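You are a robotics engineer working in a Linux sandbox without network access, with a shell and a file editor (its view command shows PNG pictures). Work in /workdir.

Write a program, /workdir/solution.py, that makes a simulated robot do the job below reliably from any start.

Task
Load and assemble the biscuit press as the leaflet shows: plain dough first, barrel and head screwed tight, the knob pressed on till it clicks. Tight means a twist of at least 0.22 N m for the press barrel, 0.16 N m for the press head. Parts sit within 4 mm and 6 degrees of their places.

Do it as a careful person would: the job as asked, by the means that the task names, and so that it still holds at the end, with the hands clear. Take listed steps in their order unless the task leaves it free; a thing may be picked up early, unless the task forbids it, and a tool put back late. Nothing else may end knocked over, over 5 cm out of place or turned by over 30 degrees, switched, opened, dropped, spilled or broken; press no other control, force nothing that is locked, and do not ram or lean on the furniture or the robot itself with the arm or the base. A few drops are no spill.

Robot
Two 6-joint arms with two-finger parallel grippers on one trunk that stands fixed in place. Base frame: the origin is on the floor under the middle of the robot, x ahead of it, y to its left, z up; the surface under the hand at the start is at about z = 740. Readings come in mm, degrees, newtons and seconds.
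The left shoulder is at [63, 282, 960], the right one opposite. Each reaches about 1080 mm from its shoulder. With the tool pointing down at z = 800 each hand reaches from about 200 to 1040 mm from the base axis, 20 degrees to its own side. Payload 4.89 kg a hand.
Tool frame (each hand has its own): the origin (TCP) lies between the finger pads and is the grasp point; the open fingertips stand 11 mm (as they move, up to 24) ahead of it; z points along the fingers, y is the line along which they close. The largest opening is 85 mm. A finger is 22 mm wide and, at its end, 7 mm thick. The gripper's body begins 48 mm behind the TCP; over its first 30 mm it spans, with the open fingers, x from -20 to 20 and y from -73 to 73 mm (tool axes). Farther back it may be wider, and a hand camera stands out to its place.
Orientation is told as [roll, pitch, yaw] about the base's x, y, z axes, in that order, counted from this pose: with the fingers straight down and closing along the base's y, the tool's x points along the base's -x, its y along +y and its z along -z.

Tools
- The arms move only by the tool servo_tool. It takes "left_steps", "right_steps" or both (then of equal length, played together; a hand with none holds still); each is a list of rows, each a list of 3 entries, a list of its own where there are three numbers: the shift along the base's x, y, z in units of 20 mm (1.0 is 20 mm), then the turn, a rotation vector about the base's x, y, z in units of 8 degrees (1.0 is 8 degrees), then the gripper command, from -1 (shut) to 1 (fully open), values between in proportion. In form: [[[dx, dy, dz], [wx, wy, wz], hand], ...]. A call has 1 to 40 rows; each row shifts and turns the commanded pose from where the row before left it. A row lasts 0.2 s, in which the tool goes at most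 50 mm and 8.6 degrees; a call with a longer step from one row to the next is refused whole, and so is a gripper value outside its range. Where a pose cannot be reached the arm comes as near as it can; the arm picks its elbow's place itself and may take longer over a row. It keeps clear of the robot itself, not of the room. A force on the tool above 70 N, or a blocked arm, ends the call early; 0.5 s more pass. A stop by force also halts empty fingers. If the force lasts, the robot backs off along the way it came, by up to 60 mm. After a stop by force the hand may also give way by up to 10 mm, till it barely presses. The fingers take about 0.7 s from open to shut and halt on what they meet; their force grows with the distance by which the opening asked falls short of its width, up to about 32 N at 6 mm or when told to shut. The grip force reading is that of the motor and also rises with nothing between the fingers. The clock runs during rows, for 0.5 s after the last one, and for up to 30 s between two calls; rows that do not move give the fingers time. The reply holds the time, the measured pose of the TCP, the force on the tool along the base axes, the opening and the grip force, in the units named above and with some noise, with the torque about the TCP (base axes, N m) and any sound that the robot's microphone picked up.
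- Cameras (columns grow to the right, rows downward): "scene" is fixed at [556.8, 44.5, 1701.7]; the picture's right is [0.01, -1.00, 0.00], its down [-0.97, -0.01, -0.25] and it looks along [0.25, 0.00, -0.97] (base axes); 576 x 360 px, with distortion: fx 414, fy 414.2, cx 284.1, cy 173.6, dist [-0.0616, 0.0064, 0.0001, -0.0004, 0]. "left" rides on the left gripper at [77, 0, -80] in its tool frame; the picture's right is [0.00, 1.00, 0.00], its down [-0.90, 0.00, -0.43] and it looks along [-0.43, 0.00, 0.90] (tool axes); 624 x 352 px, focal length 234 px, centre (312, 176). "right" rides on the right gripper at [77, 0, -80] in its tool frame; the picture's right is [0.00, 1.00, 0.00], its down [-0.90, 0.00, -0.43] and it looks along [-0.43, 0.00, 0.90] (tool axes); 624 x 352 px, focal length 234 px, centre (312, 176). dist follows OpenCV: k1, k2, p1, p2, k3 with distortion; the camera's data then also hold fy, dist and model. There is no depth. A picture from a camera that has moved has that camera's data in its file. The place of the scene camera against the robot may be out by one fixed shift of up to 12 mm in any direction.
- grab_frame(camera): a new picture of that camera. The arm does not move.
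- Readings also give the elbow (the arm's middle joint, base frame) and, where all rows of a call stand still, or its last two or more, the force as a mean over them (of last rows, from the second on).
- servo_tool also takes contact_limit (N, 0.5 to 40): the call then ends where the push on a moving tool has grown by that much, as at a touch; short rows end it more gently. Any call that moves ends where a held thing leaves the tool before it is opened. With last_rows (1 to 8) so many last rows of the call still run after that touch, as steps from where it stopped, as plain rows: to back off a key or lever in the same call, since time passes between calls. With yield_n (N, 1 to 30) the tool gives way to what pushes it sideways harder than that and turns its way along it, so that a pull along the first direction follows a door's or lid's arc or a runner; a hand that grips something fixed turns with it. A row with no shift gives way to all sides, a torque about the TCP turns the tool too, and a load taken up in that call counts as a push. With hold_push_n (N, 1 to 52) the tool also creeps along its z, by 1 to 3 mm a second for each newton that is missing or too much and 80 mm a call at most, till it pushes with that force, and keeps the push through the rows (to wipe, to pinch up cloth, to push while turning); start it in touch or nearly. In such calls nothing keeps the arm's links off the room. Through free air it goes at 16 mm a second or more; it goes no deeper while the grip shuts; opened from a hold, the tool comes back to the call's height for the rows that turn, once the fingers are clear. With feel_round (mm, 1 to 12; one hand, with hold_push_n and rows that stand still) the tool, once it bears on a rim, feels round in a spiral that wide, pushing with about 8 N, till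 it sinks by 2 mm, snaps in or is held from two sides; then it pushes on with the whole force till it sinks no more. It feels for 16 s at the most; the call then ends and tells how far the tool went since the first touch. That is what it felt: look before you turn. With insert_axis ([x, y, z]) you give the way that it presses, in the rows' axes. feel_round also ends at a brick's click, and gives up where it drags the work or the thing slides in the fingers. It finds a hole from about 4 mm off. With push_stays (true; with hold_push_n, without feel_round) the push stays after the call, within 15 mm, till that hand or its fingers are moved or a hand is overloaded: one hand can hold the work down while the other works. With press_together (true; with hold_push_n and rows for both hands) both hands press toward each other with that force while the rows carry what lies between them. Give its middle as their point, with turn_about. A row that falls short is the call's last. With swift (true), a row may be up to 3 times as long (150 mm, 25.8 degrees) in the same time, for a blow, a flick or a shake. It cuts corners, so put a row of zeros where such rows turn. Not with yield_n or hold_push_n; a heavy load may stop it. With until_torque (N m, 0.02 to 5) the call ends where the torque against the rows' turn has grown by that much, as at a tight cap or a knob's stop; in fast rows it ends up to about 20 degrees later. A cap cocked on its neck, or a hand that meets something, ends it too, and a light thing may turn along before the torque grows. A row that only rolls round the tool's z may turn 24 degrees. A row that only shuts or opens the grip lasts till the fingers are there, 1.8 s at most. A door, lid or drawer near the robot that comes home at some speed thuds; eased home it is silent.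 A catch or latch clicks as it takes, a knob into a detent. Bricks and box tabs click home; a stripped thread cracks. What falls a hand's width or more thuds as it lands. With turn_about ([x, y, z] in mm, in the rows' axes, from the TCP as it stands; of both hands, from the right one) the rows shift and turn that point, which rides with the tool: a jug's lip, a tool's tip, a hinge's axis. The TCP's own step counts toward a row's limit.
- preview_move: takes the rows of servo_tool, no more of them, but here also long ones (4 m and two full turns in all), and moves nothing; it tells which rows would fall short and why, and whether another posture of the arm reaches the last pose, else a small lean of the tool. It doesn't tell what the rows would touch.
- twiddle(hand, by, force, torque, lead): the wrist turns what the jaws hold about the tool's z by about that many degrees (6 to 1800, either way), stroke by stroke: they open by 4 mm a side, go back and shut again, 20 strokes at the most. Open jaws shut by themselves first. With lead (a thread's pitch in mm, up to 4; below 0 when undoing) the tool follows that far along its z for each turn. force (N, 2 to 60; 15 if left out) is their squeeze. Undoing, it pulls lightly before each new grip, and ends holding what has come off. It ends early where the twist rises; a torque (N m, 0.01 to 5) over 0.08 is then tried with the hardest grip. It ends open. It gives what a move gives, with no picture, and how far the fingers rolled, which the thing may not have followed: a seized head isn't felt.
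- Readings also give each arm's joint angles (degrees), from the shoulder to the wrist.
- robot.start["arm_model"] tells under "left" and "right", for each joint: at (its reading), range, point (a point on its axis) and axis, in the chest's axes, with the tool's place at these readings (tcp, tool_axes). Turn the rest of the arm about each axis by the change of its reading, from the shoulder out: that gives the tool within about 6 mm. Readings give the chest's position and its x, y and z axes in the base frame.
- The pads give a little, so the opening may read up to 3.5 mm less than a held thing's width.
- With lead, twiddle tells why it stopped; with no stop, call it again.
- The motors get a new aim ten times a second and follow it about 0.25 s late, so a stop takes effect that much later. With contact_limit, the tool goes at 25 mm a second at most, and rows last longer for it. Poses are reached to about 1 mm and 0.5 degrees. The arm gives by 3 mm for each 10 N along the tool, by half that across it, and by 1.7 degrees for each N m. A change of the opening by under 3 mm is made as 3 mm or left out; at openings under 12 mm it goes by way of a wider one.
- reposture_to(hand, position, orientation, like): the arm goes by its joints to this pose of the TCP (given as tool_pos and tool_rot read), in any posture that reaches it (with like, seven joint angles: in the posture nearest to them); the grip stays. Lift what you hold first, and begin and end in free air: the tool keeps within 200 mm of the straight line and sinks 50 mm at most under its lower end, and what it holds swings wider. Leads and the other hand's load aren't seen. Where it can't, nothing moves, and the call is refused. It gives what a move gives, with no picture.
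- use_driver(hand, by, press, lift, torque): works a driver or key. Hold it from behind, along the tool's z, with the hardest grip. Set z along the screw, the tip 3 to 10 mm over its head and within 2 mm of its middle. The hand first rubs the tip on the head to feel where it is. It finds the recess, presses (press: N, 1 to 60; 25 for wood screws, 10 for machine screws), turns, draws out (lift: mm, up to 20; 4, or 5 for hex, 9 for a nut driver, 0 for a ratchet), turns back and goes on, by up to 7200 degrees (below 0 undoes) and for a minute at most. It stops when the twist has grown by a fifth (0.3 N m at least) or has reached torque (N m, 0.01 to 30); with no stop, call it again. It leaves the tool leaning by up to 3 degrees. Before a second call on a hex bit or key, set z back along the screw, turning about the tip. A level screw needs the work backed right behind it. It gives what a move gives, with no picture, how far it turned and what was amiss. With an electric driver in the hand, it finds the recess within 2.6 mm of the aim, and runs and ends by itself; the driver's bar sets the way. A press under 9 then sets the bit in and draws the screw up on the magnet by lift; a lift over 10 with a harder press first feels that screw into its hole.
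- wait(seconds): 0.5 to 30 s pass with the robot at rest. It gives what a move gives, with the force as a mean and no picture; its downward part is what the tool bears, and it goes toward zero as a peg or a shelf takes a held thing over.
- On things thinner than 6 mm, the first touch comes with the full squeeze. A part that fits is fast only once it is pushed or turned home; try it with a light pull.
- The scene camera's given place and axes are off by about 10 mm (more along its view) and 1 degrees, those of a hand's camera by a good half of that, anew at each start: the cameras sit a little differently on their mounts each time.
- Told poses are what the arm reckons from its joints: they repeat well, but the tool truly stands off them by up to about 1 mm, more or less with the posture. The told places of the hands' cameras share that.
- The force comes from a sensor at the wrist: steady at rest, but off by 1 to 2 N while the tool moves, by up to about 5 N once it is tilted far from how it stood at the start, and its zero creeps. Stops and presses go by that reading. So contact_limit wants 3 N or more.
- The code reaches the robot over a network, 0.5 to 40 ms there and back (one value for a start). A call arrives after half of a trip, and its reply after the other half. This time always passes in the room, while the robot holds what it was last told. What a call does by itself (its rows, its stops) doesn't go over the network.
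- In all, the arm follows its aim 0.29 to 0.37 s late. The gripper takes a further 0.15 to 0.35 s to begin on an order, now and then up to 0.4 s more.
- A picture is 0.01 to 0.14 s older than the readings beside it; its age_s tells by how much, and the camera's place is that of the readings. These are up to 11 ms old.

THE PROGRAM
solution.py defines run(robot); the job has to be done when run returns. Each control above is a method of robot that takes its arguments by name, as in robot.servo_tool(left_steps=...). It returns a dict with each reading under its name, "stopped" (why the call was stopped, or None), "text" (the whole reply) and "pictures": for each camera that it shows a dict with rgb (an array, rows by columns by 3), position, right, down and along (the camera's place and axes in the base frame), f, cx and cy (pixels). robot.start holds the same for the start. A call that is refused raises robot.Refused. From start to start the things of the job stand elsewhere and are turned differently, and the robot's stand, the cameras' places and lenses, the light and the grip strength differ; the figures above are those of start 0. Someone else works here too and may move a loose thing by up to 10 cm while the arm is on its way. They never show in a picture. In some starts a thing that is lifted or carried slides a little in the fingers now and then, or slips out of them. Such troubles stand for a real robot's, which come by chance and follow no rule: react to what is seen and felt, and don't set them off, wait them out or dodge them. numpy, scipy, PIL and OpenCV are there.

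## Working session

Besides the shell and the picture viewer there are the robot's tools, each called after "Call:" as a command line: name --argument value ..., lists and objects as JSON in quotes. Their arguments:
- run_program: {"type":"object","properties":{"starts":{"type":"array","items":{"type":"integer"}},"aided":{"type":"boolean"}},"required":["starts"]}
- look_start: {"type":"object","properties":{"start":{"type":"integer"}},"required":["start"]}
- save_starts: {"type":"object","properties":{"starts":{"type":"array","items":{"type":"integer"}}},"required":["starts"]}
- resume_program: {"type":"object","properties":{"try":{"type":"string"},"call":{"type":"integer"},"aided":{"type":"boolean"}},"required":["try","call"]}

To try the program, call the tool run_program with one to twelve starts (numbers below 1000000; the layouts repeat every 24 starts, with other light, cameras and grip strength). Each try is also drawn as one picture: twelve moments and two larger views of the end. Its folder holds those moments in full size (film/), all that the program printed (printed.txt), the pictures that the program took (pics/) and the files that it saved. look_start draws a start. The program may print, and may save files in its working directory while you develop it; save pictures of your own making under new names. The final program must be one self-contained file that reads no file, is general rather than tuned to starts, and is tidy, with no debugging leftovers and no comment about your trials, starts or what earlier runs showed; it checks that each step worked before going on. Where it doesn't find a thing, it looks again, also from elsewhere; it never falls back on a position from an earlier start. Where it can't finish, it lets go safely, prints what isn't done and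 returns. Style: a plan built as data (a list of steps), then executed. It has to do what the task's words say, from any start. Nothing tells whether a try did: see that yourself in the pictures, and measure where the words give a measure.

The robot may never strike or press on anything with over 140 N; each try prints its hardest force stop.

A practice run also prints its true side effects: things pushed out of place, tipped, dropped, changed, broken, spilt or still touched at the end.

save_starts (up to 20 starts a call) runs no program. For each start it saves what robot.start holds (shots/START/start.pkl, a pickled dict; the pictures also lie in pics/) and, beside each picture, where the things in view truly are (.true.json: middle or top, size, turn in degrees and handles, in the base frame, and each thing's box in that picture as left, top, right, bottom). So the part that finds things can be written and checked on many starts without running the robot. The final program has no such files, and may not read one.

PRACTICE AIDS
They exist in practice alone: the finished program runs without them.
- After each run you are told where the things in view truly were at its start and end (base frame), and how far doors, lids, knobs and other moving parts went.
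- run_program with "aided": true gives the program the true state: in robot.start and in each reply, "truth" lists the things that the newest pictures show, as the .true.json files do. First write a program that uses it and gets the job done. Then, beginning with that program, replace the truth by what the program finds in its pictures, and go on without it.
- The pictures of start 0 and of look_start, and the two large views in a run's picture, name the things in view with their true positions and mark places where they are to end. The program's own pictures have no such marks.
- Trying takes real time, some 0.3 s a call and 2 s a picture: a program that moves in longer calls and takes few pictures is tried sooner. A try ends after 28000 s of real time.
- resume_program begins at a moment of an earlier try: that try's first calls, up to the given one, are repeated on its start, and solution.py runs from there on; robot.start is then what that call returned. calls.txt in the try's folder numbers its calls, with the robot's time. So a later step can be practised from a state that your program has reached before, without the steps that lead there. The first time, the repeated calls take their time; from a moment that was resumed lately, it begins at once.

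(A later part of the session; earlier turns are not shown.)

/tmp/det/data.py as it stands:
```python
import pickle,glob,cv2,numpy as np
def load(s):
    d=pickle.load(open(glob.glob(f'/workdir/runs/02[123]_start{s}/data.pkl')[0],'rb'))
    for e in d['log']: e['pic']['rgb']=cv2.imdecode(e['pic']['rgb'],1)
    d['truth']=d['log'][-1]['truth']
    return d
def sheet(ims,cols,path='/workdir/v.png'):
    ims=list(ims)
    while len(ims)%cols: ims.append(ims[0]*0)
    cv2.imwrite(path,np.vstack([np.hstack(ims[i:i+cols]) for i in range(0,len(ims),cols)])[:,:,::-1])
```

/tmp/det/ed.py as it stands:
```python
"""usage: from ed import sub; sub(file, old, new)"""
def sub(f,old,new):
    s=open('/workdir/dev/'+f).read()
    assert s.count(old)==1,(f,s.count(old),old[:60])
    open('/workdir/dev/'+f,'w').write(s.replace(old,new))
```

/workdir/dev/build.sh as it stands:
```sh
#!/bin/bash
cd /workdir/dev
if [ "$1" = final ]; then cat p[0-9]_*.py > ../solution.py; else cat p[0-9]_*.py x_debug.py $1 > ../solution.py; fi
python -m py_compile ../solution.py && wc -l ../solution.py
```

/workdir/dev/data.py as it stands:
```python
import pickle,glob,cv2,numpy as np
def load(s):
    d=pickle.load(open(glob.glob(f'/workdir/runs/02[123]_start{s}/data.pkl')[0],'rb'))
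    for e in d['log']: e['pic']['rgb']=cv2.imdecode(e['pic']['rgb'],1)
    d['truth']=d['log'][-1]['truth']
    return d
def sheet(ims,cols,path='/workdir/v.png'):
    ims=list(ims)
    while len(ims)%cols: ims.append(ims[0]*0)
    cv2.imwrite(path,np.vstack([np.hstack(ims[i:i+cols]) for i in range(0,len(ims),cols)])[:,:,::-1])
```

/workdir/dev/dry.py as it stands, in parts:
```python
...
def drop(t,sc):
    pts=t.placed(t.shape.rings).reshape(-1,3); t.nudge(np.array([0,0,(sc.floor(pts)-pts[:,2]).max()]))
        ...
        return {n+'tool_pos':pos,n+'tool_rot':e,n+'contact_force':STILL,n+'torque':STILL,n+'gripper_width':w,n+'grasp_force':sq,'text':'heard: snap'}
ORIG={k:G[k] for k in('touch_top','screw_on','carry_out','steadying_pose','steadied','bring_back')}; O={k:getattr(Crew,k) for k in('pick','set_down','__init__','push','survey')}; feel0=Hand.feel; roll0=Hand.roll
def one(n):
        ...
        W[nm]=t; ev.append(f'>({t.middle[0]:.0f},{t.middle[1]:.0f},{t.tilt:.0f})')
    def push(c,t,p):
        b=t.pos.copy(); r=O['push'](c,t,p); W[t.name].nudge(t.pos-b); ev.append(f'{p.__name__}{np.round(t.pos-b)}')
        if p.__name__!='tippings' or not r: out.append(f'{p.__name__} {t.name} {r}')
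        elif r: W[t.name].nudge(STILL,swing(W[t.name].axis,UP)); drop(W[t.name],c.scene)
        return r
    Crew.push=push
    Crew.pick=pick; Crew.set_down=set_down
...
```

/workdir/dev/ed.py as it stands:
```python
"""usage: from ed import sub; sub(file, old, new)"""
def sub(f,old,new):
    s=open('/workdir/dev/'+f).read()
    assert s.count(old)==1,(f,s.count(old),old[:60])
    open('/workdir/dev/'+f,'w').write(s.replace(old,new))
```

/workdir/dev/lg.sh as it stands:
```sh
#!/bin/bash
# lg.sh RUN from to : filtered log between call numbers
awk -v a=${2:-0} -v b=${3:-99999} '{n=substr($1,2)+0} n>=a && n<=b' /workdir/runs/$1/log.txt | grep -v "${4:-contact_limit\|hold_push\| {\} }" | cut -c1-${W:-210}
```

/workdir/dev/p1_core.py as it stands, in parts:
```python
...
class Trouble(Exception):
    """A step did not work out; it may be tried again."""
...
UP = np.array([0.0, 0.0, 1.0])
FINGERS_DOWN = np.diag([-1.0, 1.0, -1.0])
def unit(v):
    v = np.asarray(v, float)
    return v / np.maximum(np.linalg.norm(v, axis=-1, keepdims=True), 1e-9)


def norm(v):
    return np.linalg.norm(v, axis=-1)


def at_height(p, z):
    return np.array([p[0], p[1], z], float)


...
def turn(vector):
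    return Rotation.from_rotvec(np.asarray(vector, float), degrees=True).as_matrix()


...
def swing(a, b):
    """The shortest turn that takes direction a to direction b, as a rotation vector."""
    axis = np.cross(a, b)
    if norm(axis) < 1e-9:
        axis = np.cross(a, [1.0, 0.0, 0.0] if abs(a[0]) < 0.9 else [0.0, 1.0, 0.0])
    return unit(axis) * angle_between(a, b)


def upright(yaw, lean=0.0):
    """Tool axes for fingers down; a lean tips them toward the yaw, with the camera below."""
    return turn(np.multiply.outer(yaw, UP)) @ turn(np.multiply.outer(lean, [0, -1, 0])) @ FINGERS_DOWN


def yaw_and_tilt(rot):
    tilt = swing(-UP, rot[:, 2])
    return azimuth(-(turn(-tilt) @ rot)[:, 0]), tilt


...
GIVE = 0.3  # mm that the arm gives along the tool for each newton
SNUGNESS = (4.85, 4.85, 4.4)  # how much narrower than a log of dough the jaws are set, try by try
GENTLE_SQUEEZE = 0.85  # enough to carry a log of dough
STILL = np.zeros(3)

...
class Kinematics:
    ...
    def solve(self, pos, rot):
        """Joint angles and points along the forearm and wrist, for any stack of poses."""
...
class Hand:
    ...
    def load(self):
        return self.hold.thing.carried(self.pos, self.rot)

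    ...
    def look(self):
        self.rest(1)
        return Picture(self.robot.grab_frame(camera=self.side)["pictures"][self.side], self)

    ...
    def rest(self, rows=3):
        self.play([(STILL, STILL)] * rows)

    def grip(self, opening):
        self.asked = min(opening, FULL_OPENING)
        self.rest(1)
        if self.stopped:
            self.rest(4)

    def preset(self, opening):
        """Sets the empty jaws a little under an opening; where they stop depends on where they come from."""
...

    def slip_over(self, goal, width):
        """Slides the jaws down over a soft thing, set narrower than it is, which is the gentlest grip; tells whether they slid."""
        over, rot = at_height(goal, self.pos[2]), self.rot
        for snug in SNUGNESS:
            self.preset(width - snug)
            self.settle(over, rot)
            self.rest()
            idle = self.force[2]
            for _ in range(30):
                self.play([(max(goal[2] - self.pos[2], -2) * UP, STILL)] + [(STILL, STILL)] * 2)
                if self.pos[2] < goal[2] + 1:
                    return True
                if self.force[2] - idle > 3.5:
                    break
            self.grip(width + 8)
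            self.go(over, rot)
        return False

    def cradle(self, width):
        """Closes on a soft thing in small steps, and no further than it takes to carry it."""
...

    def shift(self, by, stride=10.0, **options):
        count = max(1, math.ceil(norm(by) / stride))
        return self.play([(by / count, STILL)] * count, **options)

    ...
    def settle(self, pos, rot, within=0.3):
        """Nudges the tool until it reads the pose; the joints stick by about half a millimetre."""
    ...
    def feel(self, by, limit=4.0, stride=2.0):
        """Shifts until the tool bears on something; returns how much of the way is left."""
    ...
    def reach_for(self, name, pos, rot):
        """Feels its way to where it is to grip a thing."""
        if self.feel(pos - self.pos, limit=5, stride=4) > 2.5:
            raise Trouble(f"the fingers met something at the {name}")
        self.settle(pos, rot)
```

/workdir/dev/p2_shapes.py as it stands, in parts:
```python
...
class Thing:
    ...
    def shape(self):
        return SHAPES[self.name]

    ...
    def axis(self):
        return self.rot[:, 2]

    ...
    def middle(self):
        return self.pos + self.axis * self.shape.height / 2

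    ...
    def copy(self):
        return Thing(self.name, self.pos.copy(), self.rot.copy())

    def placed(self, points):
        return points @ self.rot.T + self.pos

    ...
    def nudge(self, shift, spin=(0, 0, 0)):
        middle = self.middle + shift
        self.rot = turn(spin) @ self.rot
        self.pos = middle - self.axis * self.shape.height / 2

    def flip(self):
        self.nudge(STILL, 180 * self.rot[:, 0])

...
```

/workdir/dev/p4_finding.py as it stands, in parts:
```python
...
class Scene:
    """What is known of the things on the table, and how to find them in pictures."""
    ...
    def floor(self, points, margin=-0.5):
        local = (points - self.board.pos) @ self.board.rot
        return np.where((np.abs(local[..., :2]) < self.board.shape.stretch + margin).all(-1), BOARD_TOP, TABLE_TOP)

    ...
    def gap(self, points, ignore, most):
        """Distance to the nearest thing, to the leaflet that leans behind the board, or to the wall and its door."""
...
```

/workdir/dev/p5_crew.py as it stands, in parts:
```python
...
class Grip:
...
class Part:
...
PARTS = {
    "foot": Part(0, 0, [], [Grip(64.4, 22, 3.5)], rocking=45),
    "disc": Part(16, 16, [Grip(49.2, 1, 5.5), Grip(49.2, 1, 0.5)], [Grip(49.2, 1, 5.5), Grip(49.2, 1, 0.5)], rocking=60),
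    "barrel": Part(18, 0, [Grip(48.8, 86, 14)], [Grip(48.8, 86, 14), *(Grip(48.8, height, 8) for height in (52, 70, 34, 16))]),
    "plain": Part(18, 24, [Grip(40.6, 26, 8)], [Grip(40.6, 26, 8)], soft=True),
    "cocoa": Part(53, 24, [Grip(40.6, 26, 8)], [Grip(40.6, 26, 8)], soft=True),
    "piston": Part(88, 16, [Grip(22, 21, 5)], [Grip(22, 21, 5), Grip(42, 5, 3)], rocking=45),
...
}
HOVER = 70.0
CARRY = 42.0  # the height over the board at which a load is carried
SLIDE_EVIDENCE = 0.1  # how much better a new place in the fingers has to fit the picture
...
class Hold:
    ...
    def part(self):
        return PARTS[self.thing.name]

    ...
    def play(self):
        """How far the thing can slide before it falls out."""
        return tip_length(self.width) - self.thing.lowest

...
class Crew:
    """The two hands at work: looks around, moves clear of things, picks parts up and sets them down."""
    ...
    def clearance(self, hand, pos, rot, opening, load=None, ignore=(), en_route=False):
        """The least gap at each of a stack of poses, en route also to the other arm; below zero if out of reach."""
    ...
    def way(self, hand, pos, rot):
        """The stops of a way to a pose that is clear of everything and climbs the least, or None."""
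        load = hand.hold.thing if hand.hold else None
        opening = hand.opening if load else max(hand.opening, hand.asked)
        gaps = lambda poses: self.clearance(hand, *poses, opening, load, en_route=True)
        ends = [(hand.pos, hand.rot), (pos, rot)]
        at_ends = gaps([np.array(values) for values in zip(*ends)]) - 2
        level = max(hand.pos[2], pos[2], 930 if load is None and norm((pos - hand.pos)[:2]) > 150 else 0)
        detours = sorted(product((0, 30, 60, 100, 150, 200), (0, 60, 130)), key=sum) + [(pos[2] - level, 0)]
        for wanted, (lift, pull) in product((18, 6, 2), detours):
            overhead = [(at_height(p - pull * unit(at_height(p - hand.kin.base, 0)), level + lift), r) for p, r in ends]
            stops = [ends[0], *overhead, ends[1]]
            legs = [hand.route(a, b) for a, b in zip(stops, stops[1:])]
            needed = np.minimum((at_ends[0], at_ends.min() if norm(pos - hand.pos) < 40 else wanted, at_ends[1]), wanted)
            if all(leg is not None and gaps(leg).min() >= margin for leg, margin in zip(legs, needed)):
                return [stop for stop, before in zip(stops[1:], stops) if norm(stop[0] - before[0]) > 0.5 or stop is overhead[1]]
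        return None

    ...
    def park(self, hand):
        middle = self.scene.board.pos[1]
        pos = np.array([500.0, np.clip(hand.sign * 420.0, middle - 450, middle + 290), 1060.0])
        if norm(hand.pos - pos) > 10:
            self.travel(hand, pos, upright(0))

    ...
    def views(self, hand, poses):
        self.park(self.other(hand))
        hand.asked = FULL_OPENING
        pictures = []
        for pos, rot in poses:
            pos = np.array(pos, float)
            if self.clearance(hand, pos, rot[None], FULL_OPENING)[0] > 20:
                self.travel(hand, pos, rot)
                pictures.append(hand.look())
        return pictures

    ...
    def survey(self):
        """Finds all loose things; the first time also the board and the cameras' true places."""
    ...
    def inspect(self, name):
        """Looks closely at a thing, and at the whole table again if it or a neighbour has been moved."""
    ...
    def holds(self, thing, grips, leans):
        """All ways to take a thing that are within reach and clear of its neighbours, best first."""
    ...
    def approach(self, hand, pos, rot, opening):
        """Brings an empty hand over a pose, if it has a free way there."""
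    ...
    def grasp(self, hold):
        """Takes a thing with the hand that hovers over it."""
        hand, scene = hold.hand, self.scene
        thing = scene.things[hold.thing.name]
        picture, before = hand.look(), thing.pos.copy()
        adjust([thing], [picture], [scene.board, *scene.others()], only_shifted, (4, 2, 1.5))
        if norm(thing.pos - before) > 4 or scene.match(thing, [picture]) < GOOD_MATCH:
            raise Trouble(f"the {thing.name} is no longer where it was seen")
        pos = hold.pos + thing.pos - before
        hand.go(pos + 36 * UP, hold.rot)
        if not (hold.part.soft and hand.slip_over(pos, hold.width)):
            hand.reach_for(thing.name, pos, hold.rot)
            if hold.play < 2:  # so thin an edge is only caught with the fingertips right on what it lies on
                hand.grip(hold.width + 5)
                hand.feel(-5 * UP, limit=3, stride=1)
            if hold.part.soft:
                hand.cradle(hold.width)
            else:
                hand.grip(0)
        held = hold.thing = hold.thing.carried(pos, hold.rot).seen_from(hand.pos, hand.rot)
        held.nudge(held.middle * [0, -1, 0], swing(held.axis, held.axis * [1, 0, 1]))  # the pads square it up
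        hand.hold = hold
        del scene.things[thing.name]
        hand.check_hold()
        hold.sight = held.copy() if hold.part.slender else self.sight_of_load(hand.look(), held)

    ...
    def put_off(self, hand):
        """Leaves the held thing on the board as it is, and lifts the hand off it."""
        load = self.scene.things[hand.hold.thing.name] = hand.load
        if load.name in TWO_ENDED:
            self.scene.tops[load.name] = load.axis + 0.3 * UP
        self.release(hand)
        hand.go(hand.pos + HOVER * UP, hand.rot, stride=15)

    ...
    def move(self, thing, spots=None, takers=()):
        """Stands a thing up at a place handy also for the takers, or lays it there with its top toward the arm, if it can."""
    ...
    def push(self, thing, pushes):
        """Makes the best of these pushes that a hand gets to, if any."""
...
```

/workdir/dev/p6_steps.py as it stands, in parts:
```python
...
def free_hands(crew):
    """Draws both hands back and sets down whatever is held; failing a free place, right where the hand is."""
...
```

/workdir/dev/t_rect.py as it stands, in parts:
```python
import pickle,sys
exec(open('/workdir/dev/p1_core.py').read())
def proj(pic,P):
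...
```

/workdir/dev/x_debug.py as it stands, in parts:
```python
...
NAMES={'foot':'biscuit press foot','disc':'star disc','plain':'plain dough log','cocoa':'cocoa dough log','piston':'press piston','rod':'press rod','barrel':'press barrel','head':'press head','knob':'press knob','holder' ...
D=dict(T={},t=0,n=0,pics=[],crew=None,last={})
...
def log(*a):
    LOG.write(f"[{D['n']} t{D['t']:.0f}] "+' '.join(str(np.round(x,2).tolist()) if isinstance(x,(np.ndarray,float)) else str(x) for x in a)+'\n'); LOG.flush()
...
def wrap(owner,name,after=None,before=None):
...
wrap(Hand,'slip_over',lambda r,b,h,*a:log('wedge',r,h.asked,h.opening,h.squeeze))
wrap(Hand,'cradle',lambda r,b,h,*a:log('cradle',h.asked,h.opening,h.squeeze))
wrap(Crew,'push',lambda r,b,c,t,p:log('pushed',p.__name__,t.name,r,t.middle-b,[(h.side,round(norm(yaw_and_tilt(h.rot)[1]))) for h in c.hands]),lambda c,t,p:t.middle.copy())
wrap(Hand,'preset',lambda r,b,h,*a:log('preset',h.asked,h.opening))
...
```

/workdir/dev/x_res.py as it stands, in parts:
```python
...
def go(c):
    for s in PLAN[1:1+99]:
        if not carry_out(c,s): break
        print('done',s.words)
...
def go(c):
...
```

```bash
cd /workdir/dev; cp p5_crew.py p5_crew.py.push_tip; cp p5_crew.py.cradle_tip p5_crew.py; python - <<'E'
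from ed import sub
sub('p5_crew.py','''Part(18, 24, [Grip(40.6, 26, 8)], [Grip(40.6, 19, 6)], soft=True)''','''Part(18, 24, [Grip(40.6, 26, 8)], [Grip(40.6, 26, 8)], soft=True)''')
sub('p5_crew.py','''Part(53, 24, [Grip(40.6, 26, 8)], [Grip(40.6, 19, 6)], soft=True)''','''Part(53, 24, [Grip(40.6, 26, 8)], [Grip(40.6, 26, 8)], soft=True)''')
sub('p5_crew.py','''        holds = self.holds(thing, part.fitting if part.soft and thing.tilt < 45 else part.moving, np.arange(-135, 136, 15))''','''        holds = self.holds(thing, part.moving, np.arange(-135, 136, 15))''')
sub('p5_crew.py','''if not (hold.part.soft and thing.tilt < 45 and hand.slip_over(pos, hold.width)):''','''if not (hold.part.soft and hand.slip_over(pos, hold.width)):''')
sub('p5_crew.py','''        if (PARTS[thing.name].soft and thing.tilt > 45 and self.tip_up(thing)) or self.move(thing, spots, takers):
''','''        if self.tip_up(thing) if PARTS[thing.name].soft and thing.tilt > 45 else self.move(thing, spots, takers):
''')
sub('p5_crew.py','''            if (scene.floor(body[-1], margin=2) != scene.floor(rim)).any() or scene.gap(body[2:], [log.name], 9).min() < 1:
                continue
            for hold, steps in product(self.holds(log, PARTS[log.name].moving, np.arange(-75, 76, 15)), (13, 10)):''','''            floors = scene.floor(body[-1].mean(0), margin=-8), scene.floor(body[-1], margin=-2).max()
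            if (floors != scene.floor(rim)).any() or scene.gap(body[3:], [log.name], 9).min() < 0:
                continue
            for hold, steps in product(self.holds(log, [TIPPING_GRIP], np.arange(-75, 76, 15)), (13, 10)):''')
sub('p5_crew.py','''HOVER = 70.0
''','''TIPPING_GRIP = Grip(41.2, 25, 3)  # of a lying log; a little wide, since the pads touch it along a line
HOVER = 70.0
''')
sub('p1_core.py','''self.force[2] - idle > 3.5''','''self.force[2] - idle > 4.2''')
sub('x_debug.py','''wrap(Crew,'push',lambda r,b,c,t,p:log('pushed',p.__name__,t.name,r,t.middle-b,[(h.side,round(norm(yaw_and_tilt(h.rot)[1]))) for h in c.hands]),lambda c,t,p:t.middle.copy())''','''wrap(Crew,'shove',None,lambda c,t:log('shove',t.name))
wrap(Crew,'tip_up',lambda r,b,c,t:log('tipped',t.name,r))''')
sub('dry.py','''    def push(c,t,p):
        b=t.pos.copy(); r=O['push'](c,t,p); W[t.name].nudge(t.pos-b); ev.append(f'{p.__name__}{np.round(t.pos-b)}')
        if p.__name__!='tippings' or not r: out.append(f'{p.__name__} {t.name} {r}')
        elif r: W[t.name].nudge(STILL,swing(W[t.name].axis,UP)); drop(W[t.name],c.scene)
        return r
    Crew.push=push''','''    def shove(c,t):
        b=t.pos.copy(); out.append('shove '+t.name); O['shove'](c,t); W[t.name].nudge(t.pos-b); ev.append(f'shove{np.round(t.pos-b)}')
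    Crew.shove=shove
    def tip_up(c,t):
        r=O['tip_up'](c,t); ev.append(f'tip {r}')
        if r: w=W[t.name]=c.scene.things[t.name].copy(); w.nudge(STILL,swing(w.axis,UP)); drop(w,c.scene)
        else: out.append('no tip '+t.name)
        return r
    Crew.tip_up=tip_up''')
sub('dry.py',"'push','survey'","'shove','tip_up','survey'")
E
cat > ../solution.py <<'E'
def run(robot):
    print({k:v for k,v in robot.start.items() if k.startswith('left') and k[5:9] in ('tool','join')})
E
```

```text
(no output)
```

Call:
resume_program --try "078_start64" --call 337

```text
start 64: the program ran to its end; ended at 451 s after 0 calls; force stops 0; side effects: none; picture: runs/085_start64/film.png
truly, at the start (base frame, mm): biscuit press foot middle [833.0, 12.0, 765.0], turned 94.0 degrees; star disc middle [832.0, 237.0, 793.0], turned -90.0 degrees; plain dough log middle [681.0, -32.0, 769.0], turned 32.0 degrees; cocoa dough log middle [885.0, -299.0, 759.0], turned -160.0 degrees; press piston middle [757.0, -266.0, 760.0], turned -120.0 degrees; press rod middle [832.0, 167.0, 813.0], turned -90.0 degrees; press barrel middle [752.0, 117.0, 802.0], turned -90.0 degrees; press head middle [915.0, 110.0, 765.0], turned 12.0 degrees; press knob middle [858.0, -199.0, 764.0], turned -145.0 degrees; beech holder middle [832.0, 207.0, 772.0], turned -90.0 degrees
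truly, at the end (base frame, mm): biscuit press foot middle [833.0, 12.0, 765.0], turned 94.0 degrees; star disc middle [832.0, 237.0, 793.0], turned -90.0 degrees; plain dough log middle [659.0, -142.0, 769.0], turned -31.0 degrees; cocoa dough log middle [885.0, -336.0, 757.0], turned -97.0 degrees; press piston middle [757.0, -266.0, 760.0], turned -120.0 degrees; press rod middle [832.0, 167.0, 813.0], turned -90.0 degrees; press barrel middle [752.0, 117.0, 802.0], turned -90.0 degrees; press head middle [915.0, 110.0, 765.0], turned 12.0 degrees; press knob middle [858.0, -199.0, 764.0], turned -145.0 degrees; green prep board middle [791.0, 47.0, 746.0], turned -90.0 degrees; beech holder middle [832.0, 207.0, 772.0], turned -90.0 degrees
{'left_tool_pos': [655.9, -147.2, 852.3], 'left_tool_rot': [-0.3, 45.3, -120.4], 'left_joint angles': [45.8, 66.3, 0.0, 35.8, 86.7, 133.1, -68.4], "left joints allow a turn about the tool's z of": [100.0, -240.0]}
```

```bash
cd /workdir/dev; cat > /tmp/w.py <<'E'
import sys; sys.path.insert(0,'/workdir/dev')
from lib import *
import pickle
st=pickle.load(open('/workdir/runs/078_start64/start.pkl','rb')); P=pickle.load(open('/workdir/runs/078_start64/pics.pkl','rb')); e=P[-1]
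class R: start=st
c=Crew(R); c.scene=Scene(Thing('board',*e['board'])); c.scene.things={k:Thing(k,*v) for k,v in e['things'].items()}
h=c.hands[0]; h.pos=np.array([655.9,-147.2,852.3]); h.rot=Rotation.from_euler('xyz',[-.3,45.3,-120.4],degrees=True).as_matrix()@FINGERS_DOWN; h.opening=h.asked=56
o=c.hands[1]; o.pos=np.array([500,-403.,1060]); o.rot=upright(0)
print(h.kin.solve(h.pos,h.rot)[0].round(),h.kin.low,h.kin.high,yaw_and_tilt(h.rot))
for z in (0,25,50,80,130,200): print(z,h.kin.solve(h.pos+z*UP,h.rot)[0].round(),c.clearance(h,h.pos+z*UP,h.rot[None],56,en_route=True))
print(c.way(h,np.array([500,338,1060.]),upright(0)))
E
python /tmp/w.py
```

```text
[ 46.  66.  36.  87. 133. -68.] [ -30.  -91.   16.  -62.   12. -171.] [166. 108. 160. 269. 166. 171.] (-120.27481454289168, array([ 39.2403403 , -22.63528459,   0.        ]))
0 [ 46.  66.  36.  87. 133. -68.] [6.37039032]
25 [ 46.  65.  34.  84. 133. -68.] [-2.92742004]
50 [ 46.  64.  32.  81. 133. -68.] [-8.17320909]
80 [ 46.  64.  29.  77. 133. -68.] [-10.56806984]
130 [ 46.  64.  21.  70. 133. -68.] [-2.57729459]
200 [ 46.  69.   0.  54. 133. -68.] [-99.]
None
```

```bash
cd /workdir/dev; python - <<'E'
from ed import sub
sub('p5_crew.py','''        detours = sorted(product((0, 30, 60, 100, 150, 200), (0, 60, 130)), key=sum) + [(pos[2] - level, 0)]
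''','''        detours = sorted(product((0, 30, 60, 100, 150, 200), (0, 60, 130)), key=sum)
        detours += [(pos[2] - level, 0), *product((hand.pos[2] - level + 40, hand.pos[2] - level), (130, 220))]
''')
sub('p5_crew.py','''            if self.approach(hand, hold.pos, hold.rot, hold.opening):
                self.grasp(hold)
                for pos''','''            if (self.approach(hand, hold.pos, hold.rot, hold.opening)
                    and self.clearance(hand, positions + HOVER * UP, rots, hold.opening, en_route=True).min() > 10):
                self.grasp(hold)
                for pos''')
E
python /tmp/w.py | tail -8
cat > x_t3.py <<'E'
def lay_down(c,name,rng):
    t=c.inspect(name); hs=[h for h in c.holds(t,[Grip(40.6,26,4)],[-30,30,-45,45]) if h.hand.side=='right']; rng.shuffle(hs)
    for hold in hs:
        d=unit(hold.rot[:,2]*[1,1,0]); rim=t.pos+19.5*d; turns=turn(np.linspace(STILL,swing(UP,d),13))
        pos,rot=rim+turns@(hold.pos-rim),turns@hold.rot; body=rim+(t.placed(t.shape.hull)-rim)@turns.transpose(0,2,1)
        if c.scene.gap(body,[name],20).min()>6 and (c.scene.floor(body,-5)==t.pos[2].round()).all() and c.clearance(hold.hand,pos,rot,hold.opening,ignore=[name]).min()>4 and c.approach(hold.hand,hold.pos,hold.rot,hold.opening):
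            c.grasp(hold)
            h=hold.hand
            for p,r in zip(pos+h.pos-pos[0],rot): h.go(p,r)
            c.put_off(h); return
def _run(robot):
    c=Crew(robot); c.survey(); rng=np.random.default_rng(int(robot.start['pictures']['left']['rgb'].sum())); out=[]
    for name in ('cocoa','plain','plain','cocoa'):
        try:
            if c.inspect(name).tilt<45: lay_down(c,name,rng)
            t=c.inspect(name); a=D['T'][NAMES[name]]['tilt']; r=t.tilt>45 and c.tip_up(t); t=c.inspect(name)
            out.append((name,a,r,D['T'][NAMES[name]]['tilt']))
        except Trouble as e:
            out.append(str(e)); free_hands(c); c.survey()
    print(out)
    for h in c.hands: c.park(h)
E
./build.sh x_t3.py; timeout 200 python dry.py -v 16 20
```

```text
200 [ 46.  69.   0.  54. 133. -68.] [-99.]
[(array([561.72073535, -57.58824793, 852.3       ]), array([[ 0.35594147,  0.86438516,  0.35516751],
       [ 0.60668755, -0.50281679,  0.61571543],
       [ 0.71079947, -0.00368295, -0.70338506]])), (array([372.18993634, 361.76105274, 852.3       ]), array([[-1.,  0.,  0.],
       [ 0.,  1.,  0.],
       [ 0.,  0., -1.]])), (array([ 500.,  338., 1060.]), array([[-1.,  0.,  0.],
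       [ 0.,  1.,  0.],
       [ 0.,  0., -1.]]))]
2190 ../solution.py
16 ok picks 11 foot 776,-5 21s slack -3 hands (14, 'tighten the head')
    foot:r0 >(776,-5,0) disc:l0 barrel:l0 [r az110 z801] plain:r16 tip True cocoa:r16 piston:r15 >(704,-173,0) piston:r0 head:l15 >(704,175,0) head:l0 [r az110 z833] rod:l0 knob:r0 [l az-65 z918]
20 ok picks 16 foot 752,-37 24s slack -2 hands (14, 'tighten the head') | screw the barrel on: the barrel takes no thread
    foot:r0 >(752,-37,0) disc:l0 barrel:l75 >(760,167,90) barrel:l-45 >(760,167,180) barrel:l0 >(760,167,180) barrel:l-120 >(760,167,90) barrel:l-45 >(760,167,0) barrel:l0 [r az115 z801] plain:l-16 cocoa:r15 >(754,-181,0) cocoa:r16 piston:r16 head:l0 [r az115 z833] rod:l0 knob:r45 >(754,-181,0) knob:r0 [l az-70 z918]
```

Call:
run_program --starts '[16,40,88,136]' --aided true

```text
start 16: the program ran to its end; ended at 914 s after 654 calls; force stops 0; side effects: none; picture: runs/086_start16/film.png
truly, at the start (base frame, mm): biscuit press foot middle [833.0, 12.0, 765.0], turned 94.0 degrees; star disc middle [832.0, 237.0, 793.0], turned -90.0 degrees; plain dough log middle [681.0, -32.0, 769.0], turned 32.0 degrees; cocoa dough log middle [885.0, -299.0, 759.0], turned -160.0 degrees; press piston middle [757.0, -266.0, 760.0], turned -120.0 degrees; press rod middle [832.0, 167.0, 813.0], turned -90.0 degrees; press barrel middle [752.0, 117.0, 802.0], turned -90.0 degrees; press head middle [915.0, 110.0, 765.0], turned 12.0 degrees; press knob middle [858.0, -199.0, 764.0], turned -145.0 degrees; beech holder middle [832.0, 207.0, 772.0], turned -90.0 degrees; green prep board middle [791.0, 47.0, 746.0], turned -90.0 degrees
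truly, at the end (base frame, mm): biscuit press foot middle [833.0, 12.0, 765.0], turned 94.0 degrees; star disc middle [832.0, 237.0, 793.0], turned -90.0 degrees; plain dough log middle [767.0, -118.0, 769.0], turned 18.0 degrees; cocoa dough log middle [884.0, -337.0, 757.0], turned -103.0 degrees; press piston middle [757.0, -266.0, 760.0], turned -120.0 degrees; press rod middle [832.0, 167.0, 813.0], turned -90.0 degrees; press barrel middle [752.0, 117.0, 802.0], turned -90.0 degrees; press head middle [915.0, 110.0, 765.0], turned 12.0 degrees; press knob middle [858.0, -199.0, 764.0], turned -145.0 degrees
truly, parts that move: door lever turns from 0 (shut) to 40 (open) degrees: -0 at the start, -0 to -0 on the way, -0 at the end
[('cocoa', 93, True, 180), ('plain', 93, True, 93), ('plain', 93, True, 180), ('cocoa', 93, True, 180)]

start 40: the program ran to its end; ended at 1067 s after 808 calls; force stops 0; side effects: none; picture: runs/086_start40/film.png
truly, at the start (base frame, mm): biscuit press foot middle [833.0, 12.0, 765.0], turned 94.0 degrees; star disc middle [832.0, 237.0, 793.0], turned -90.0 degrees; plain dough log middle [681.0, -32.0, 769.0], turned 32.0 degrees; cocoa dough log middle [885.0, -299.0, 759.0], turned -160.0 degrees; press piston middle [757.0, -266.0, 760.0], turned -120.0 degrees; press rod middle [832.0, 167.0, 813.0], turned -90.0 degrees; press barrel middle [752.0, 117.0, 802.0], turned -90.0 degrees; press head middle [915.0, 110.0, 765.0], turned 12.0 degrees; press knob middle [858.0, -199.0, 764.0], turned -145.0 degrees; beech holder middle [832.0, 207.0, 772.0], turned -90.0 degrees; green prep board middle [791.0, 47.0, 746.0], turned -90.0 degrees
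truly, at the end (base frame, mm): biscuit press foot middle [833.0, 12.0, 765.0], turned 94.0 degrees; star disc middle [832.0, 237.0, 793.0], turned -90.0 degrees; plain dough log middle [727.0, -76.0, 769.0], turned 51.0 degrees; cocoa dough log middle [887.0, -410.0, 758.0], turned 101.0 degrees; press piston middle [757.0, -266.0, 760.0], turned -120.0 degrees; press rod middle [832.0, 167.0, 813.0], turned -90.0 degrees; press barrel middle [752.0, 117.0, 802.0], turned -90.0 degrees; press head middle [915.0, 110.0, 765.0], turned 12.0 degrees; press knob middle [858.0, -199.0, 764.0], turned -145.0 degrees
[('cocoa', 93, True, 180), ('plain', 93, True, 180), ('plain', 93, True, 180), ('cocoa', 93, True, 0)]

start 88: the program ran to its end; ended at 909 s after 697 calls; force stops 0; side effects: none; picture: runs/086_start88/film.png
truly, at the start (base frame, mm): biscuit press foot middle [833.0, 12.0, 765.0], turned 94.0 degrees; star disc middle [832.0, 237.0, 793.0], turned -90.0 degrees; plain dough log middle [681.0, -32.0, 769.0], turned 32.0 degrees; cocoa dough log middle [885.0, -299.0, 759.0], turned -160.0 degrees; press piston middle [757.0, -266.0, 760.0], turned -120.0 degrees; press rod middle [832.0, 167.0, 813.0], turned -90.0 degrees; press barrel middle [752.0, 117.0, 802.0], turned -90.0 degrees; press head middle [915.0, 110.0, 765.0], turned 12.0 degrees; press knob middle [858.0, -199.0, 764.0], turned -145.0 degrees; beech holder middle [832.0, 207.0, 772.0], turned -90.0 degrees; green prep board middle [791.0, 47.0, 746.0], turned -90.0 degrees
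truly, at the end (base frame, mm): biscuit press foot middle [833.0, 12.0, 765.0], turned 94.0 degrees; star disc middle [832.0, 237.0, 793.0], turned -90.0 degrees; plain dough log middle [747.0, -141.0, 769.0], turned 21.0 degrees; cocoa dough log middle [798.0, -363.0, 759.0], turned -35.0 degrees; press piston middle [757.0, -266.0, 760.0], turned -120.0 degrees; press rod middle [832.0, 167.0, 813.0], turned -90.0 degrees; press barrel middle [752.0, 117.0, 802.0], turned -90.0 degrees; press head middle [915.0, 110.0, 765.0], turned 12.0 degrees; press knob middle [858.0, -199.0, 764.0], turned -145.0 degrees
truly, parts that move: door turns from 0 (shut) to 100 (open) degrees: 0 at the start, 0 to 0 on the way, 0 at the end
[('cocoa', 93, True, 180), ('plain', 93, True, 93), ('plain', 93, True, 180), ('cocoa', 93, True, 93)]

start 136: the program ran to its end; ended at 998 s after 744 calls; force stops 0; side effects: press plain broken; picture: runs/086_start136/film.png
truly, at the start (base frame, mm): biscuit press foot middle [833.0, 12.0, 765.0], turned 94.0 degrees; star disc middle [832.0, 237.0, 793.0], turned -90.0 degrees; plain dough log middle [681.0, -32.0, 769.0], turned 32.0 degrees; cocoa dough log middle [885.0, -299.0, 759.0], turned -160.0 degrees; press piston middle [757.0, -266.0, 760.0], turned -120.0 degrees; press rod middle [832.0, 167.0, 813.0], turned -90.0 degrees; press barrel middle [752.0, 117.0, 802.0], turned -90.0 degrees; press head middle [915.0, 110.0, 765.0], turned 12.0 degrees; press knob middle [858.0, -199.0, 764.0], turned -145.0 degrees; beech holder middle [832.0, 207.0, 772.0], turned -90.0 degrees; green prep board middle [791.0, 47.0, 746.0], turned -90.0 degrees
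truly, at the end (base frame, mm): biscuit press foot middle [833.0, 12.0, 765.0], turned 94.0 degrees; star disc middle [832.0, 237.0, 793.0], turned -90.0 degrees; plain dough log middle [764.0, -111.0, 769.0], turned 58.0 degrees; cocoa dough log middle [885.0, -333.0, 757.0], turned -101.0 degrees; press piston middle [757.0, -266.0, 760.0], turned -120.0 degrees; press rod middle [832.0, 167.0, 813.0], turned -90.0 degrees; press barrel middle [752.0, 117.0, 802.0], turned -90.0 degrees; press head middle [915.0, 110.0, 765.0], turned 12.0 degrees; press knob middle [858.0, -199.0, 764.0], turned -145.0 degrees
truly, parts that move: door lever turns from 0 (shut) to 40 (open) degrees: -0 at the start, -0 to -0 on the way, -0 at the end
[('cocoa', 93, True, 180), ('plain', 93, True, 93), ('plain', 93, True, 179), ('cocoa', 93, True, 180)]
```

```bash
cd /workdir; for s in 136 88; do echo "=== $s"; W=170 dev/lg.sh 086_start$s 0 99999 'search\|survey\|contact_limit' | cut -c1-150| head -70; done; W=150 dev/lg.sh 086_start16 0 99999 'search\|survey\|contact_limit\|preset' | sed -n 5,16p
```

```text
=== 136
[62 t126] pick cocoa right [884.19, -277.24, 773.58] yaw 91 slant 45 lean 45.0 open 57.2 cost 48.22
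[101 t174] preset 35.75 36.4
[121 t200] wedge True 35.75 36.4 2.1
[138 t216] tipped cocoa True
[142 t225]   truth moved cocoa dough log [885.0, -300.0, 759.0] [886.0, -336.0, 757.0] 180
[161 t261] pick plain right [674.47, -24.97, 794.08] yaw -45 slant 30 lean 30.0 open 56.6 cost 32.02
[176 t278] preset 35.55 35.3
[200 t307] wedge True 35.55 35.7 1.5
[221 t328]   truth moved plain dough log [681.0, -32.0, 769.0] [708.0, -59.0, 771.0] 93
[227 t340] pick plain right [691.51, -44.42, 785.53] yaw -43 slant 45 lean -45.0 open 57.2 cost 47.47
[266 t388] preset 35.75 36.4
[306 t438] preset 35.95 35.7
[360 t507] preset 36.2 36.0
[390 t542] wedge False 49.2 49.7 0.0
[401 t555]     r 1 [0.0, 0.0, 0.0] {} [691.8, -44.2, 785.2] F [-0.8, -1.7, 0.9] T 0.16 w 44.8 2.0 in row 1 (right hand): the held thing left the tool;
[412 t565] cradle 37.3 38.1 1.4
[429 t581] tipped plain True
[433 t586]   truth moved plain dough log [710.0, -64.0, 771.0] [739.0, -89.0, 771.0] 93
[453 t623] pick plain right [721.77, -74.34, 785.6] yaw -41 slant 45 lean -45.0 open 57.2 cost 47.39
[492 t671] preset 35.75 36.4
[515 t699] wedge True 35.75 36.0 0.4
[532 t715] tipped plain True
[536 t720]   truth moved plain dough log [739.0, -90.0, 771.0] [764.0, -111.0, 769.0] 179
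[558 t761] pick cocoa right [889.05, -348.62, 779.13] yaw 105 slant 45 lean 45.0 open 56.6 cost 48.33
[597 t809] preset 35.15 34.6
[625 t841] wedge True 35.15 36.0 2.1
[646 t866]   truth moved cocoa dough log [884.0, -335.0, 757.0] [874.0, -298.0, 759.0] 93
[651 t878] pick cocoa right [867.47, -277.13, 773.52] yaw 106 slant 45 lean 45.0 open 57.2 cost 48.44
[690 t926] preset 35.75 36.4
[718 t959] wedge True 35.75 36.4 1.4
[735 t978] tipped cocoa True
[739 t987]   truth moved cocoa dough log [874.0, -299.0, 759.0] [885.0, -333.0, 757.0] 180
=== 88
[63 t124] pick cocoa right [884.44, -277.56, 773.36] yaw 91 slant 44 lean 45.0 open 57.2 cost 48.22
[102 t171] preset 35.75 36.5
[130 t203]     r 3 [0.0, 0.0, -2.0] {} [883.9, -277.9, 774.0] F [1.7, 0.8, 0.3] T -0.16 w 36.0 1.6 in row 3 (right hand): the held thing left the tool
[130 t203] wedge True 35.75 36.0 1.6
[147 t218] tipped cocoa True
[151 t227]   truth moved cocoa dough log [885.0, -301.0, 759.0] [885.0, -336.0, 757.0] 180
[171 t264] pick plain right [674.24, -19.46, 791.12] yaw -60 slant 45 lean 45.0 open 56.6 cost 47.51
[195 t292] preset 35.35 35.2
[215 t316] wedge True 35.35 35.5 1.0
[236 t336]   truth moved plain dough log [682.0, -33.0, 769.0] [700.0, -64.0, 771.0] 93
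[242 t349] pick plain right [688.7, -45.84, 785.37] yaw -58 slant 45 lean -45.0 open 57.2 cost 47.66
[281 t396] preset 35.75 36.5
[335 t462] preset 35.75 35.2
[354 t486] preset 36.8 36.8
[376 t512] wedge False 49.2 49.6 0.1
[395 t531] cradle 37.3 37.1 1.2
[406 t540]     r 1 [4.29, -6.02, -1.4] {} [715.3, -86.5, 801.7] F [0.3, -1.2, 0.8] T -0.04 w 36.5 0.0 in row 1 (right hand): the held thing left the t
[413 t547] tipped plain True
[417 t553]   truth moved plain dough log [700.0, -68.0, 771.0] [720.0, -98.0, 771.0] 93
[435 t587] pick plain right [708.75, -79.16, 785.44] yaw -58 slant 45 lean -45.0 open 57.2 cost 47.56
[474 t633] preset 35.75 36.5
[497 t658]     r 3 [0.0, 0.0, -2.0] {} [708.7, -78.4, 795.1] F [1.4, 1.4, 0.1] T -0.17 w 36.5 0.4 in row 3 (right hand): the held thing left the tool;
[502 t665] wedge True 35.75 36.5 0.8
[519 t680] tipped plain True
[523 t685]   truth moved plain dough log [721.0, -99.0, 771.0] [747.0, -141.0, 769.0] 180
[531 t699]   truth moved cocoa dough log [885.0, -336.0, 757.0] [810.0, -321.0, 757.0] 180
[543 t723] pick cocoa right [812.56, -311.85, 782.07] yaw -105 slant 30 lean 30.0 open 56.6 cost 33.19
[558 t740] preset 35.55 35.2
[586 t771] wedge True 35.55 36.0 1.3
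[607 t791]   truth moved cocoa dough log [809.0, -322.0, 757.0] [800.0, -358.0, 759.0] 93
[612 t802] pick cocoa right [805.06, -336.86, 773.31] yaw 75 slant 45 lean 45.0 open 57.2 cost 48.27
[651 t849] preset 35.75 36.5
[671 t874] wedge True 35.75 36.8 1.1
[688 t889] tipped cocoa True
[692 t898]   truth moved cocoa dough log [800.0, -358.0, 759.0] [798.0, -363.0, 759.0] 93
[129 t223] pick plain right [671.85, -21.95, 791.13] yaw 135 slant 45 lean -45.0 open 56.6 cost 48.78
[172 t274] wedge True 35.55 35.5 1.3
[193 t300]   truth moved plain dough log [682.0, -32.0, 769.0] [707.0, -58.0, 771.0] 93
[198 t312] pick plain right [691.08, -42.55, 785.22] yaw -44 slant 45 lean -45.0 open 57.2 cost 47.5
[317 t462] wedge False 49.2 48.7 0.1
[334 t481] cradle 37.3 37.2 2.8
[339 t485]     r 1 [3.81, -3.72, 4.6] {} [698.1, -49.1, 794.7] F [1.2, 0.3, -0.6] T -0.04 w 36.5 0.2 in row 1 (right hand): the held thing left the to
[352 t498] tipped plain True
[356 t504]   truth moved plain dough log [708.0, -64.0, 771.0] [739.0, -89.0, 771.0] 93
[374 t539] pick plain right [723.5, -74.06, 785.4] yaw -45 slant 45 lean -45.0 open 57.2 cost 47.45
[429 t611]     r 3 [0.0, 0.0, -2.0] {} [723.4, -72.9, 795.0] F [2.1, 0.1, 1.1] T -0.14 w 36.0 1.5 in row 3 (right hand): the held thing left the tool;
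[434 t617] wedge True 35.75 36.5 2.4
```

```bash
cd /workdir/dev; cat > /tmp/e1.py <<'E'
def go(c):
    h=c.hands[1]
    for lean,op,hh,dep in ((45,36.5,25,3),(45,37.4,25,3),(45,38.3,25,3),(90,37.4,28,4),(45,36.5,25,3)):
        t=c.inspect('plain')
        if t.axis[1]<0: t.flip()
        hs=[x for x in c.holds(t,[Grip(41.2,hh,dep)],[lean,-lean]) if x.hand is h]
        if not hs: print('none',lean); continue
        x=hs[0]; c.approach(h,x.pos,x.rot,x.opening); h.preset(op); h.settle(x.pos+26*UP,x.rot); h.rest(); idle=h.force[2]; o=[]; h.look(); T=D['T'][NAMES['plain']]; print(t.middle.round(1),T['centre'],T['tilt'],T['size'])
        for _ in range(20):
            h.play([(max(x.pos[2]-h.pos[2],-2)*UP,STILL)]+[(STILL,STILL)]*2)
            o.append((round(h.pos[2]-x.pos[2]),round(h.force[2]-idle,1),h.opening,h.squeeze))
            if h.pos[2]<x.pos[2]+1 or h.force[2]-idle>5.5: break
        print(lean,op,[(int(a),float(b)) for a,b,_,_ in o],o[0][2:],o[-1][2:])
        h.shift(8*UP,stride=2); h.look(); T=D['T'][NAMES['plain']]; print('  lifted',T['centre'],T['tilt'],h.opening,h.squeeze)
        h.shift(-7*UP,stride=2); h.grip(56); h.go(h.pos+70*UP,h.rot)
E
python res.py 086_start136 224 1 /tmp/e1.py
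```

```text
2202 ../solution.py
```

Call:
resume_program --try "086_start136" --call 224 --aided true

```text
start 136: the program ran to its end; ended at 584 s after 196 calls; force stops 0; side effects: none; picture: runs/087_start136/film.png
truly, at the start (base frame, mm): biscuit press foot middle [833.0, 12.0, 765.0], turned 94.0 degrees; star disc middle [832.0, 237.0, 793.0], turned -90.0 degrees; plain dough log middle [681.0, -32.0, 769.0], turned 32.0 degrees; cocoa dough log middle [885.0, -299.0, 759.0], turned -160.0 degrees; press piston middle [757.0, -266.0, 760.0], turned -120.0 degrees; press rod middle [832.0, 167.0, 813.0], turned -90.0 degrees; press barrel middle [752.0, 117.0, 802.0], turned -90.0 degrees; press head middle [915.0, 110.0, 765.0], turned 12.0 degrees; press knob middle [858.0, -199.0, 764.0], turned -145.0 degrees; beech holder middle [832.0, 207.0, 772.0], turned -90.0 degrees; green prep board middle [791.0, 47.0, 746.0], turned -90.0 degrees
truly, at the end (base frame, mm): biscuit press foot middle [833.0, 12.0, 765.0], turned 94.0 degrees; star disc middle [832.0, 237.0, 793.0], turned -90.0 degrees; plain dough log middle [712.0, -69.0, 771.0], turned 38.0 degrees; cocoa dough log middle [886.0, -336.0, 757.0], turned -97.0 degrees; press piston middle [757.0, -266.0, 760.0], turned -120.0 degrees; press rod middle [832.0, 167.0, 813.0], turned -90.0 degrees; press barrel middle [752.0, 117.0, 802.0], turned -90.0 degrees; press head middle [915.0, 110.0, 765.0], turned 12.0 degrees; press knob middle [858.0, -200.0, 764.0], turned -145.0 degrees; green prep board middle [791.0, 47.0, 746.0], turned -90.0 degrees; beech holder middle [832.0, 207.0, 772.0], turned -90.0 degrees; biscuit press leaflet middle [1093.0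, -5.0, 873.0], turned -95.0 degrees
[706.9 -59.1 771.6] [708.0, -59.0, 771.0] 93 [41.0, 41.0, 35.0]
45 36.5 [(24, 0.9), (22, 0.3), (20, 0.3), (18, 0.4), (16, 2.0), (15, 3.1), (13, 3.8), (12, 5.0), (11, 5.1), (9, 7.1)] (36.4, 0.1) (37.4, 3.6)
  lifted [709.0, -62.0, 771.0] 93 36.4 0.1
[710.1 -63.6 771.7] [711.0, -64.0, 771.0] 93 [41.0, 41.0, 35.0]
45 37.4 [(24, 0.5), (22, -0.3), (20, -0.3), (18, 0.2), (16, 0.0), (15, 2.2), (13, 2.4), (11, 3.7), (10, 5.0), (9, 5.8)] (37.1, 0.0) (38.8, 3.9)
  lifted [711.0, -65.0, 771.0] 93 37.4 0.2
[710.6 -64.9 771.7] [711.0, -65.0, 771.0] 93 [41.0, 41.0, 35.0]
45 38.3 [(24, 0.1), (22, -0.4), (20, -0.3), (18, 0.3), (16, -0.6), (14, 0.1), (12, 1.3), (11, 2.3), (9, 4.8), (7, 1.8), (4, -0.5), (2, 0.4), (1, 0.3)] (38.1, 0.0) (38.5, 1.0)
  lifted [712.0, -66.0, 775.0] 108 38.5 0.9
[710.9 -67.  771.7] [712.0, -67.0, 771.0] 93 [41.0, 41.0, 35.0]
90 37.4 [(24, 0.3), (22, -0.4), (20, -0.8), (18, -0.5), (16, -0.2), (14, 0.0), (12, -0.1), (10, 0.6), (9, 2.1), (8, 3.2), (7, 4.7), (6, 6.1)] (37.1, 0.1) (38.5, 3.6)
  lifted [711.0, -67.0, 771.0] 93 37.1 0.1
[710.4 -66.7 771.6] [711.0, -67.0, 771.0] 93 [41.0, 41.0, 35.0]
45 36.5 [(24, -0.5), (22, -0.6), (19, -0.2), (18, 0.1), (16, 0.8), (15, 2.9), (13, 4.3), (12, 4.3), (10, 6.4)] (36.4, 0.0) (37.4, 3.2)
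  lifted [712.0, -69.0, 771.0] 93 36.4 0.3
```

```bash
cd /workdir; for r in runs/068_* runs/075_* runs/076_*; do echo -n "$(basename $r): "; grep -a "preset\|wedge False\|cradle" $r/log.txt | awk '{printf "%s ", ($3=="preset"? $5 : $3)}'; echo; done
```

```text
068_start120: 35.1 cradle 35.1 cradle 
068_start121: 35.2 cradle 35.2 cradle 35.2 cradle 
068_start122: 35.1 cradle 35.1 cradle 
068_start123: 35.2 cradle 35.2 cradle 35.2 cradle 
068_start124: 34.8 cradle 35.2 cradle 
068_start125: 35.2 cradle 35.2 35.6 cradle 
068_start126: 35.3 cradle 35.3 cradle 
068_start127: 35.2 cradle 35.2 cradle 
068_start128: 35.3 cradle 35.3 cradle 
068_start129: 35.3 cradle 35.3 cradle 
068_start130: 35.3 cradle 34.9 cradle 
068_start131: 35.2 cradle 34.8 cradle 
075_start156: 34.8 34.8 
075_start157: 35.1 35.1 
075_start158: 35.2 35.2 
075_start159: 35.2 35.2 
075_start160: 35.3 cradle cradle 35.3 35.3 35.6 wedge cradle 
075_start161: 34.8 35.2 
075_start162: 35.3 35.3 
075_start163: 35.2 35.2 
075_start164: 35.3 35.3 34.6 35.3 35.3 
075_start165: 35.2 35.2 
075_start166: 35.1 35.1 
075_start167: 35.2 35.2 
076_start156: 
```

```bash
cd /workdir/dev; python - <<'E'
from ed import sub
s=open('p1_core.py').read()
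a=s.index("    def slip_over(self"); b=s.index("    def shift(self, by")
s=s[:a]+'''    def slip_over(self, goal, width):
        """Slides the jaws down over a soft thing, set narrower than it is; closing them on it could crush it."""
        over, rot = at_height(goal, self.pos[2]), self.rot
        for snug in SNUGNESS:
            self.preset(width - snug)
            self.settle(over, rot)
            self.rest()
            idle = self.force[2]
            for _ in range(30):
                self.play([(max(goal[2] - self.pos[2], -2) * UP, STILL)] + [(STILL, STILL)] * 2)
                if self.pos[2] < goal[2] + 1:
                    return
                if self.force[2] - idle > 4.2:
                    break
            self.grip(width + 8)
            self.go(over, rot)
        raise Trouble("the fingers do not slide over the dough")

'''+s[b:]
open('p1_core.py','w').write(s)
sub('p1_core.py','''SNUGNESS = (4.85, 4.85, 4.4)''','''SNUGNESS = (4.85, 4.85, 4.0, 3.1, 2.3)''')
sub('p1_core.py','''GENTLE_SQUEEZE = 0.85  # enough to carry a log of dough\n''','')
sub('p5_crew.py','''        if not (hold.part.soft and hand.slip_over(pos, hold.width)):
            hand.reach_for(thing.name, pos, hold.rot)
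            if hold.play < 2:  # so thin an edge is only caught with the fingertips right on what it lies on
                hand.grip(hold.width + 5)
                hand.feel(-5 * UP, limit=3, stride=1)
            if hold.part.soft:
                hand.cradle(hold.width)
            else:
                hand.grip(0)
''','''        if hold.part.soft:
            hand.slip_over(pos, hold.width)
        else:
            hand.reach_for(thing.name, pos, hold.rot)
            if hold.play < 2:  # so thin an edge is only caught with the fingertips right on what it lies on
                hand.grip(hold.width + 5)
                hand.feel(-5 * UP, limit=3, stride=1)
            hand.grip(0)
''')
sub('p5_crew.py','Grip(41.2, 25, 3)  # of a lying log; a little wide, since the pads touch it along a line','Grip(41.4, 25, 3)  # of a lying log; a little wide, since the pads touch it along a line')
sub('x_debug.py',"wrap(Hand,'cradle',lambda r,b,h,*a:log('cradle',h.asked,h.opening,h.squeeze))\n",'')
E
grep -n "squeeze" p*.py; ./build.sh x_t3.py
```

```text
p1_core.py:197:        self.opening, self.squeeze = float(get("gripper_width")), float(get("grasp_force"))
2175 ../solution.py
```

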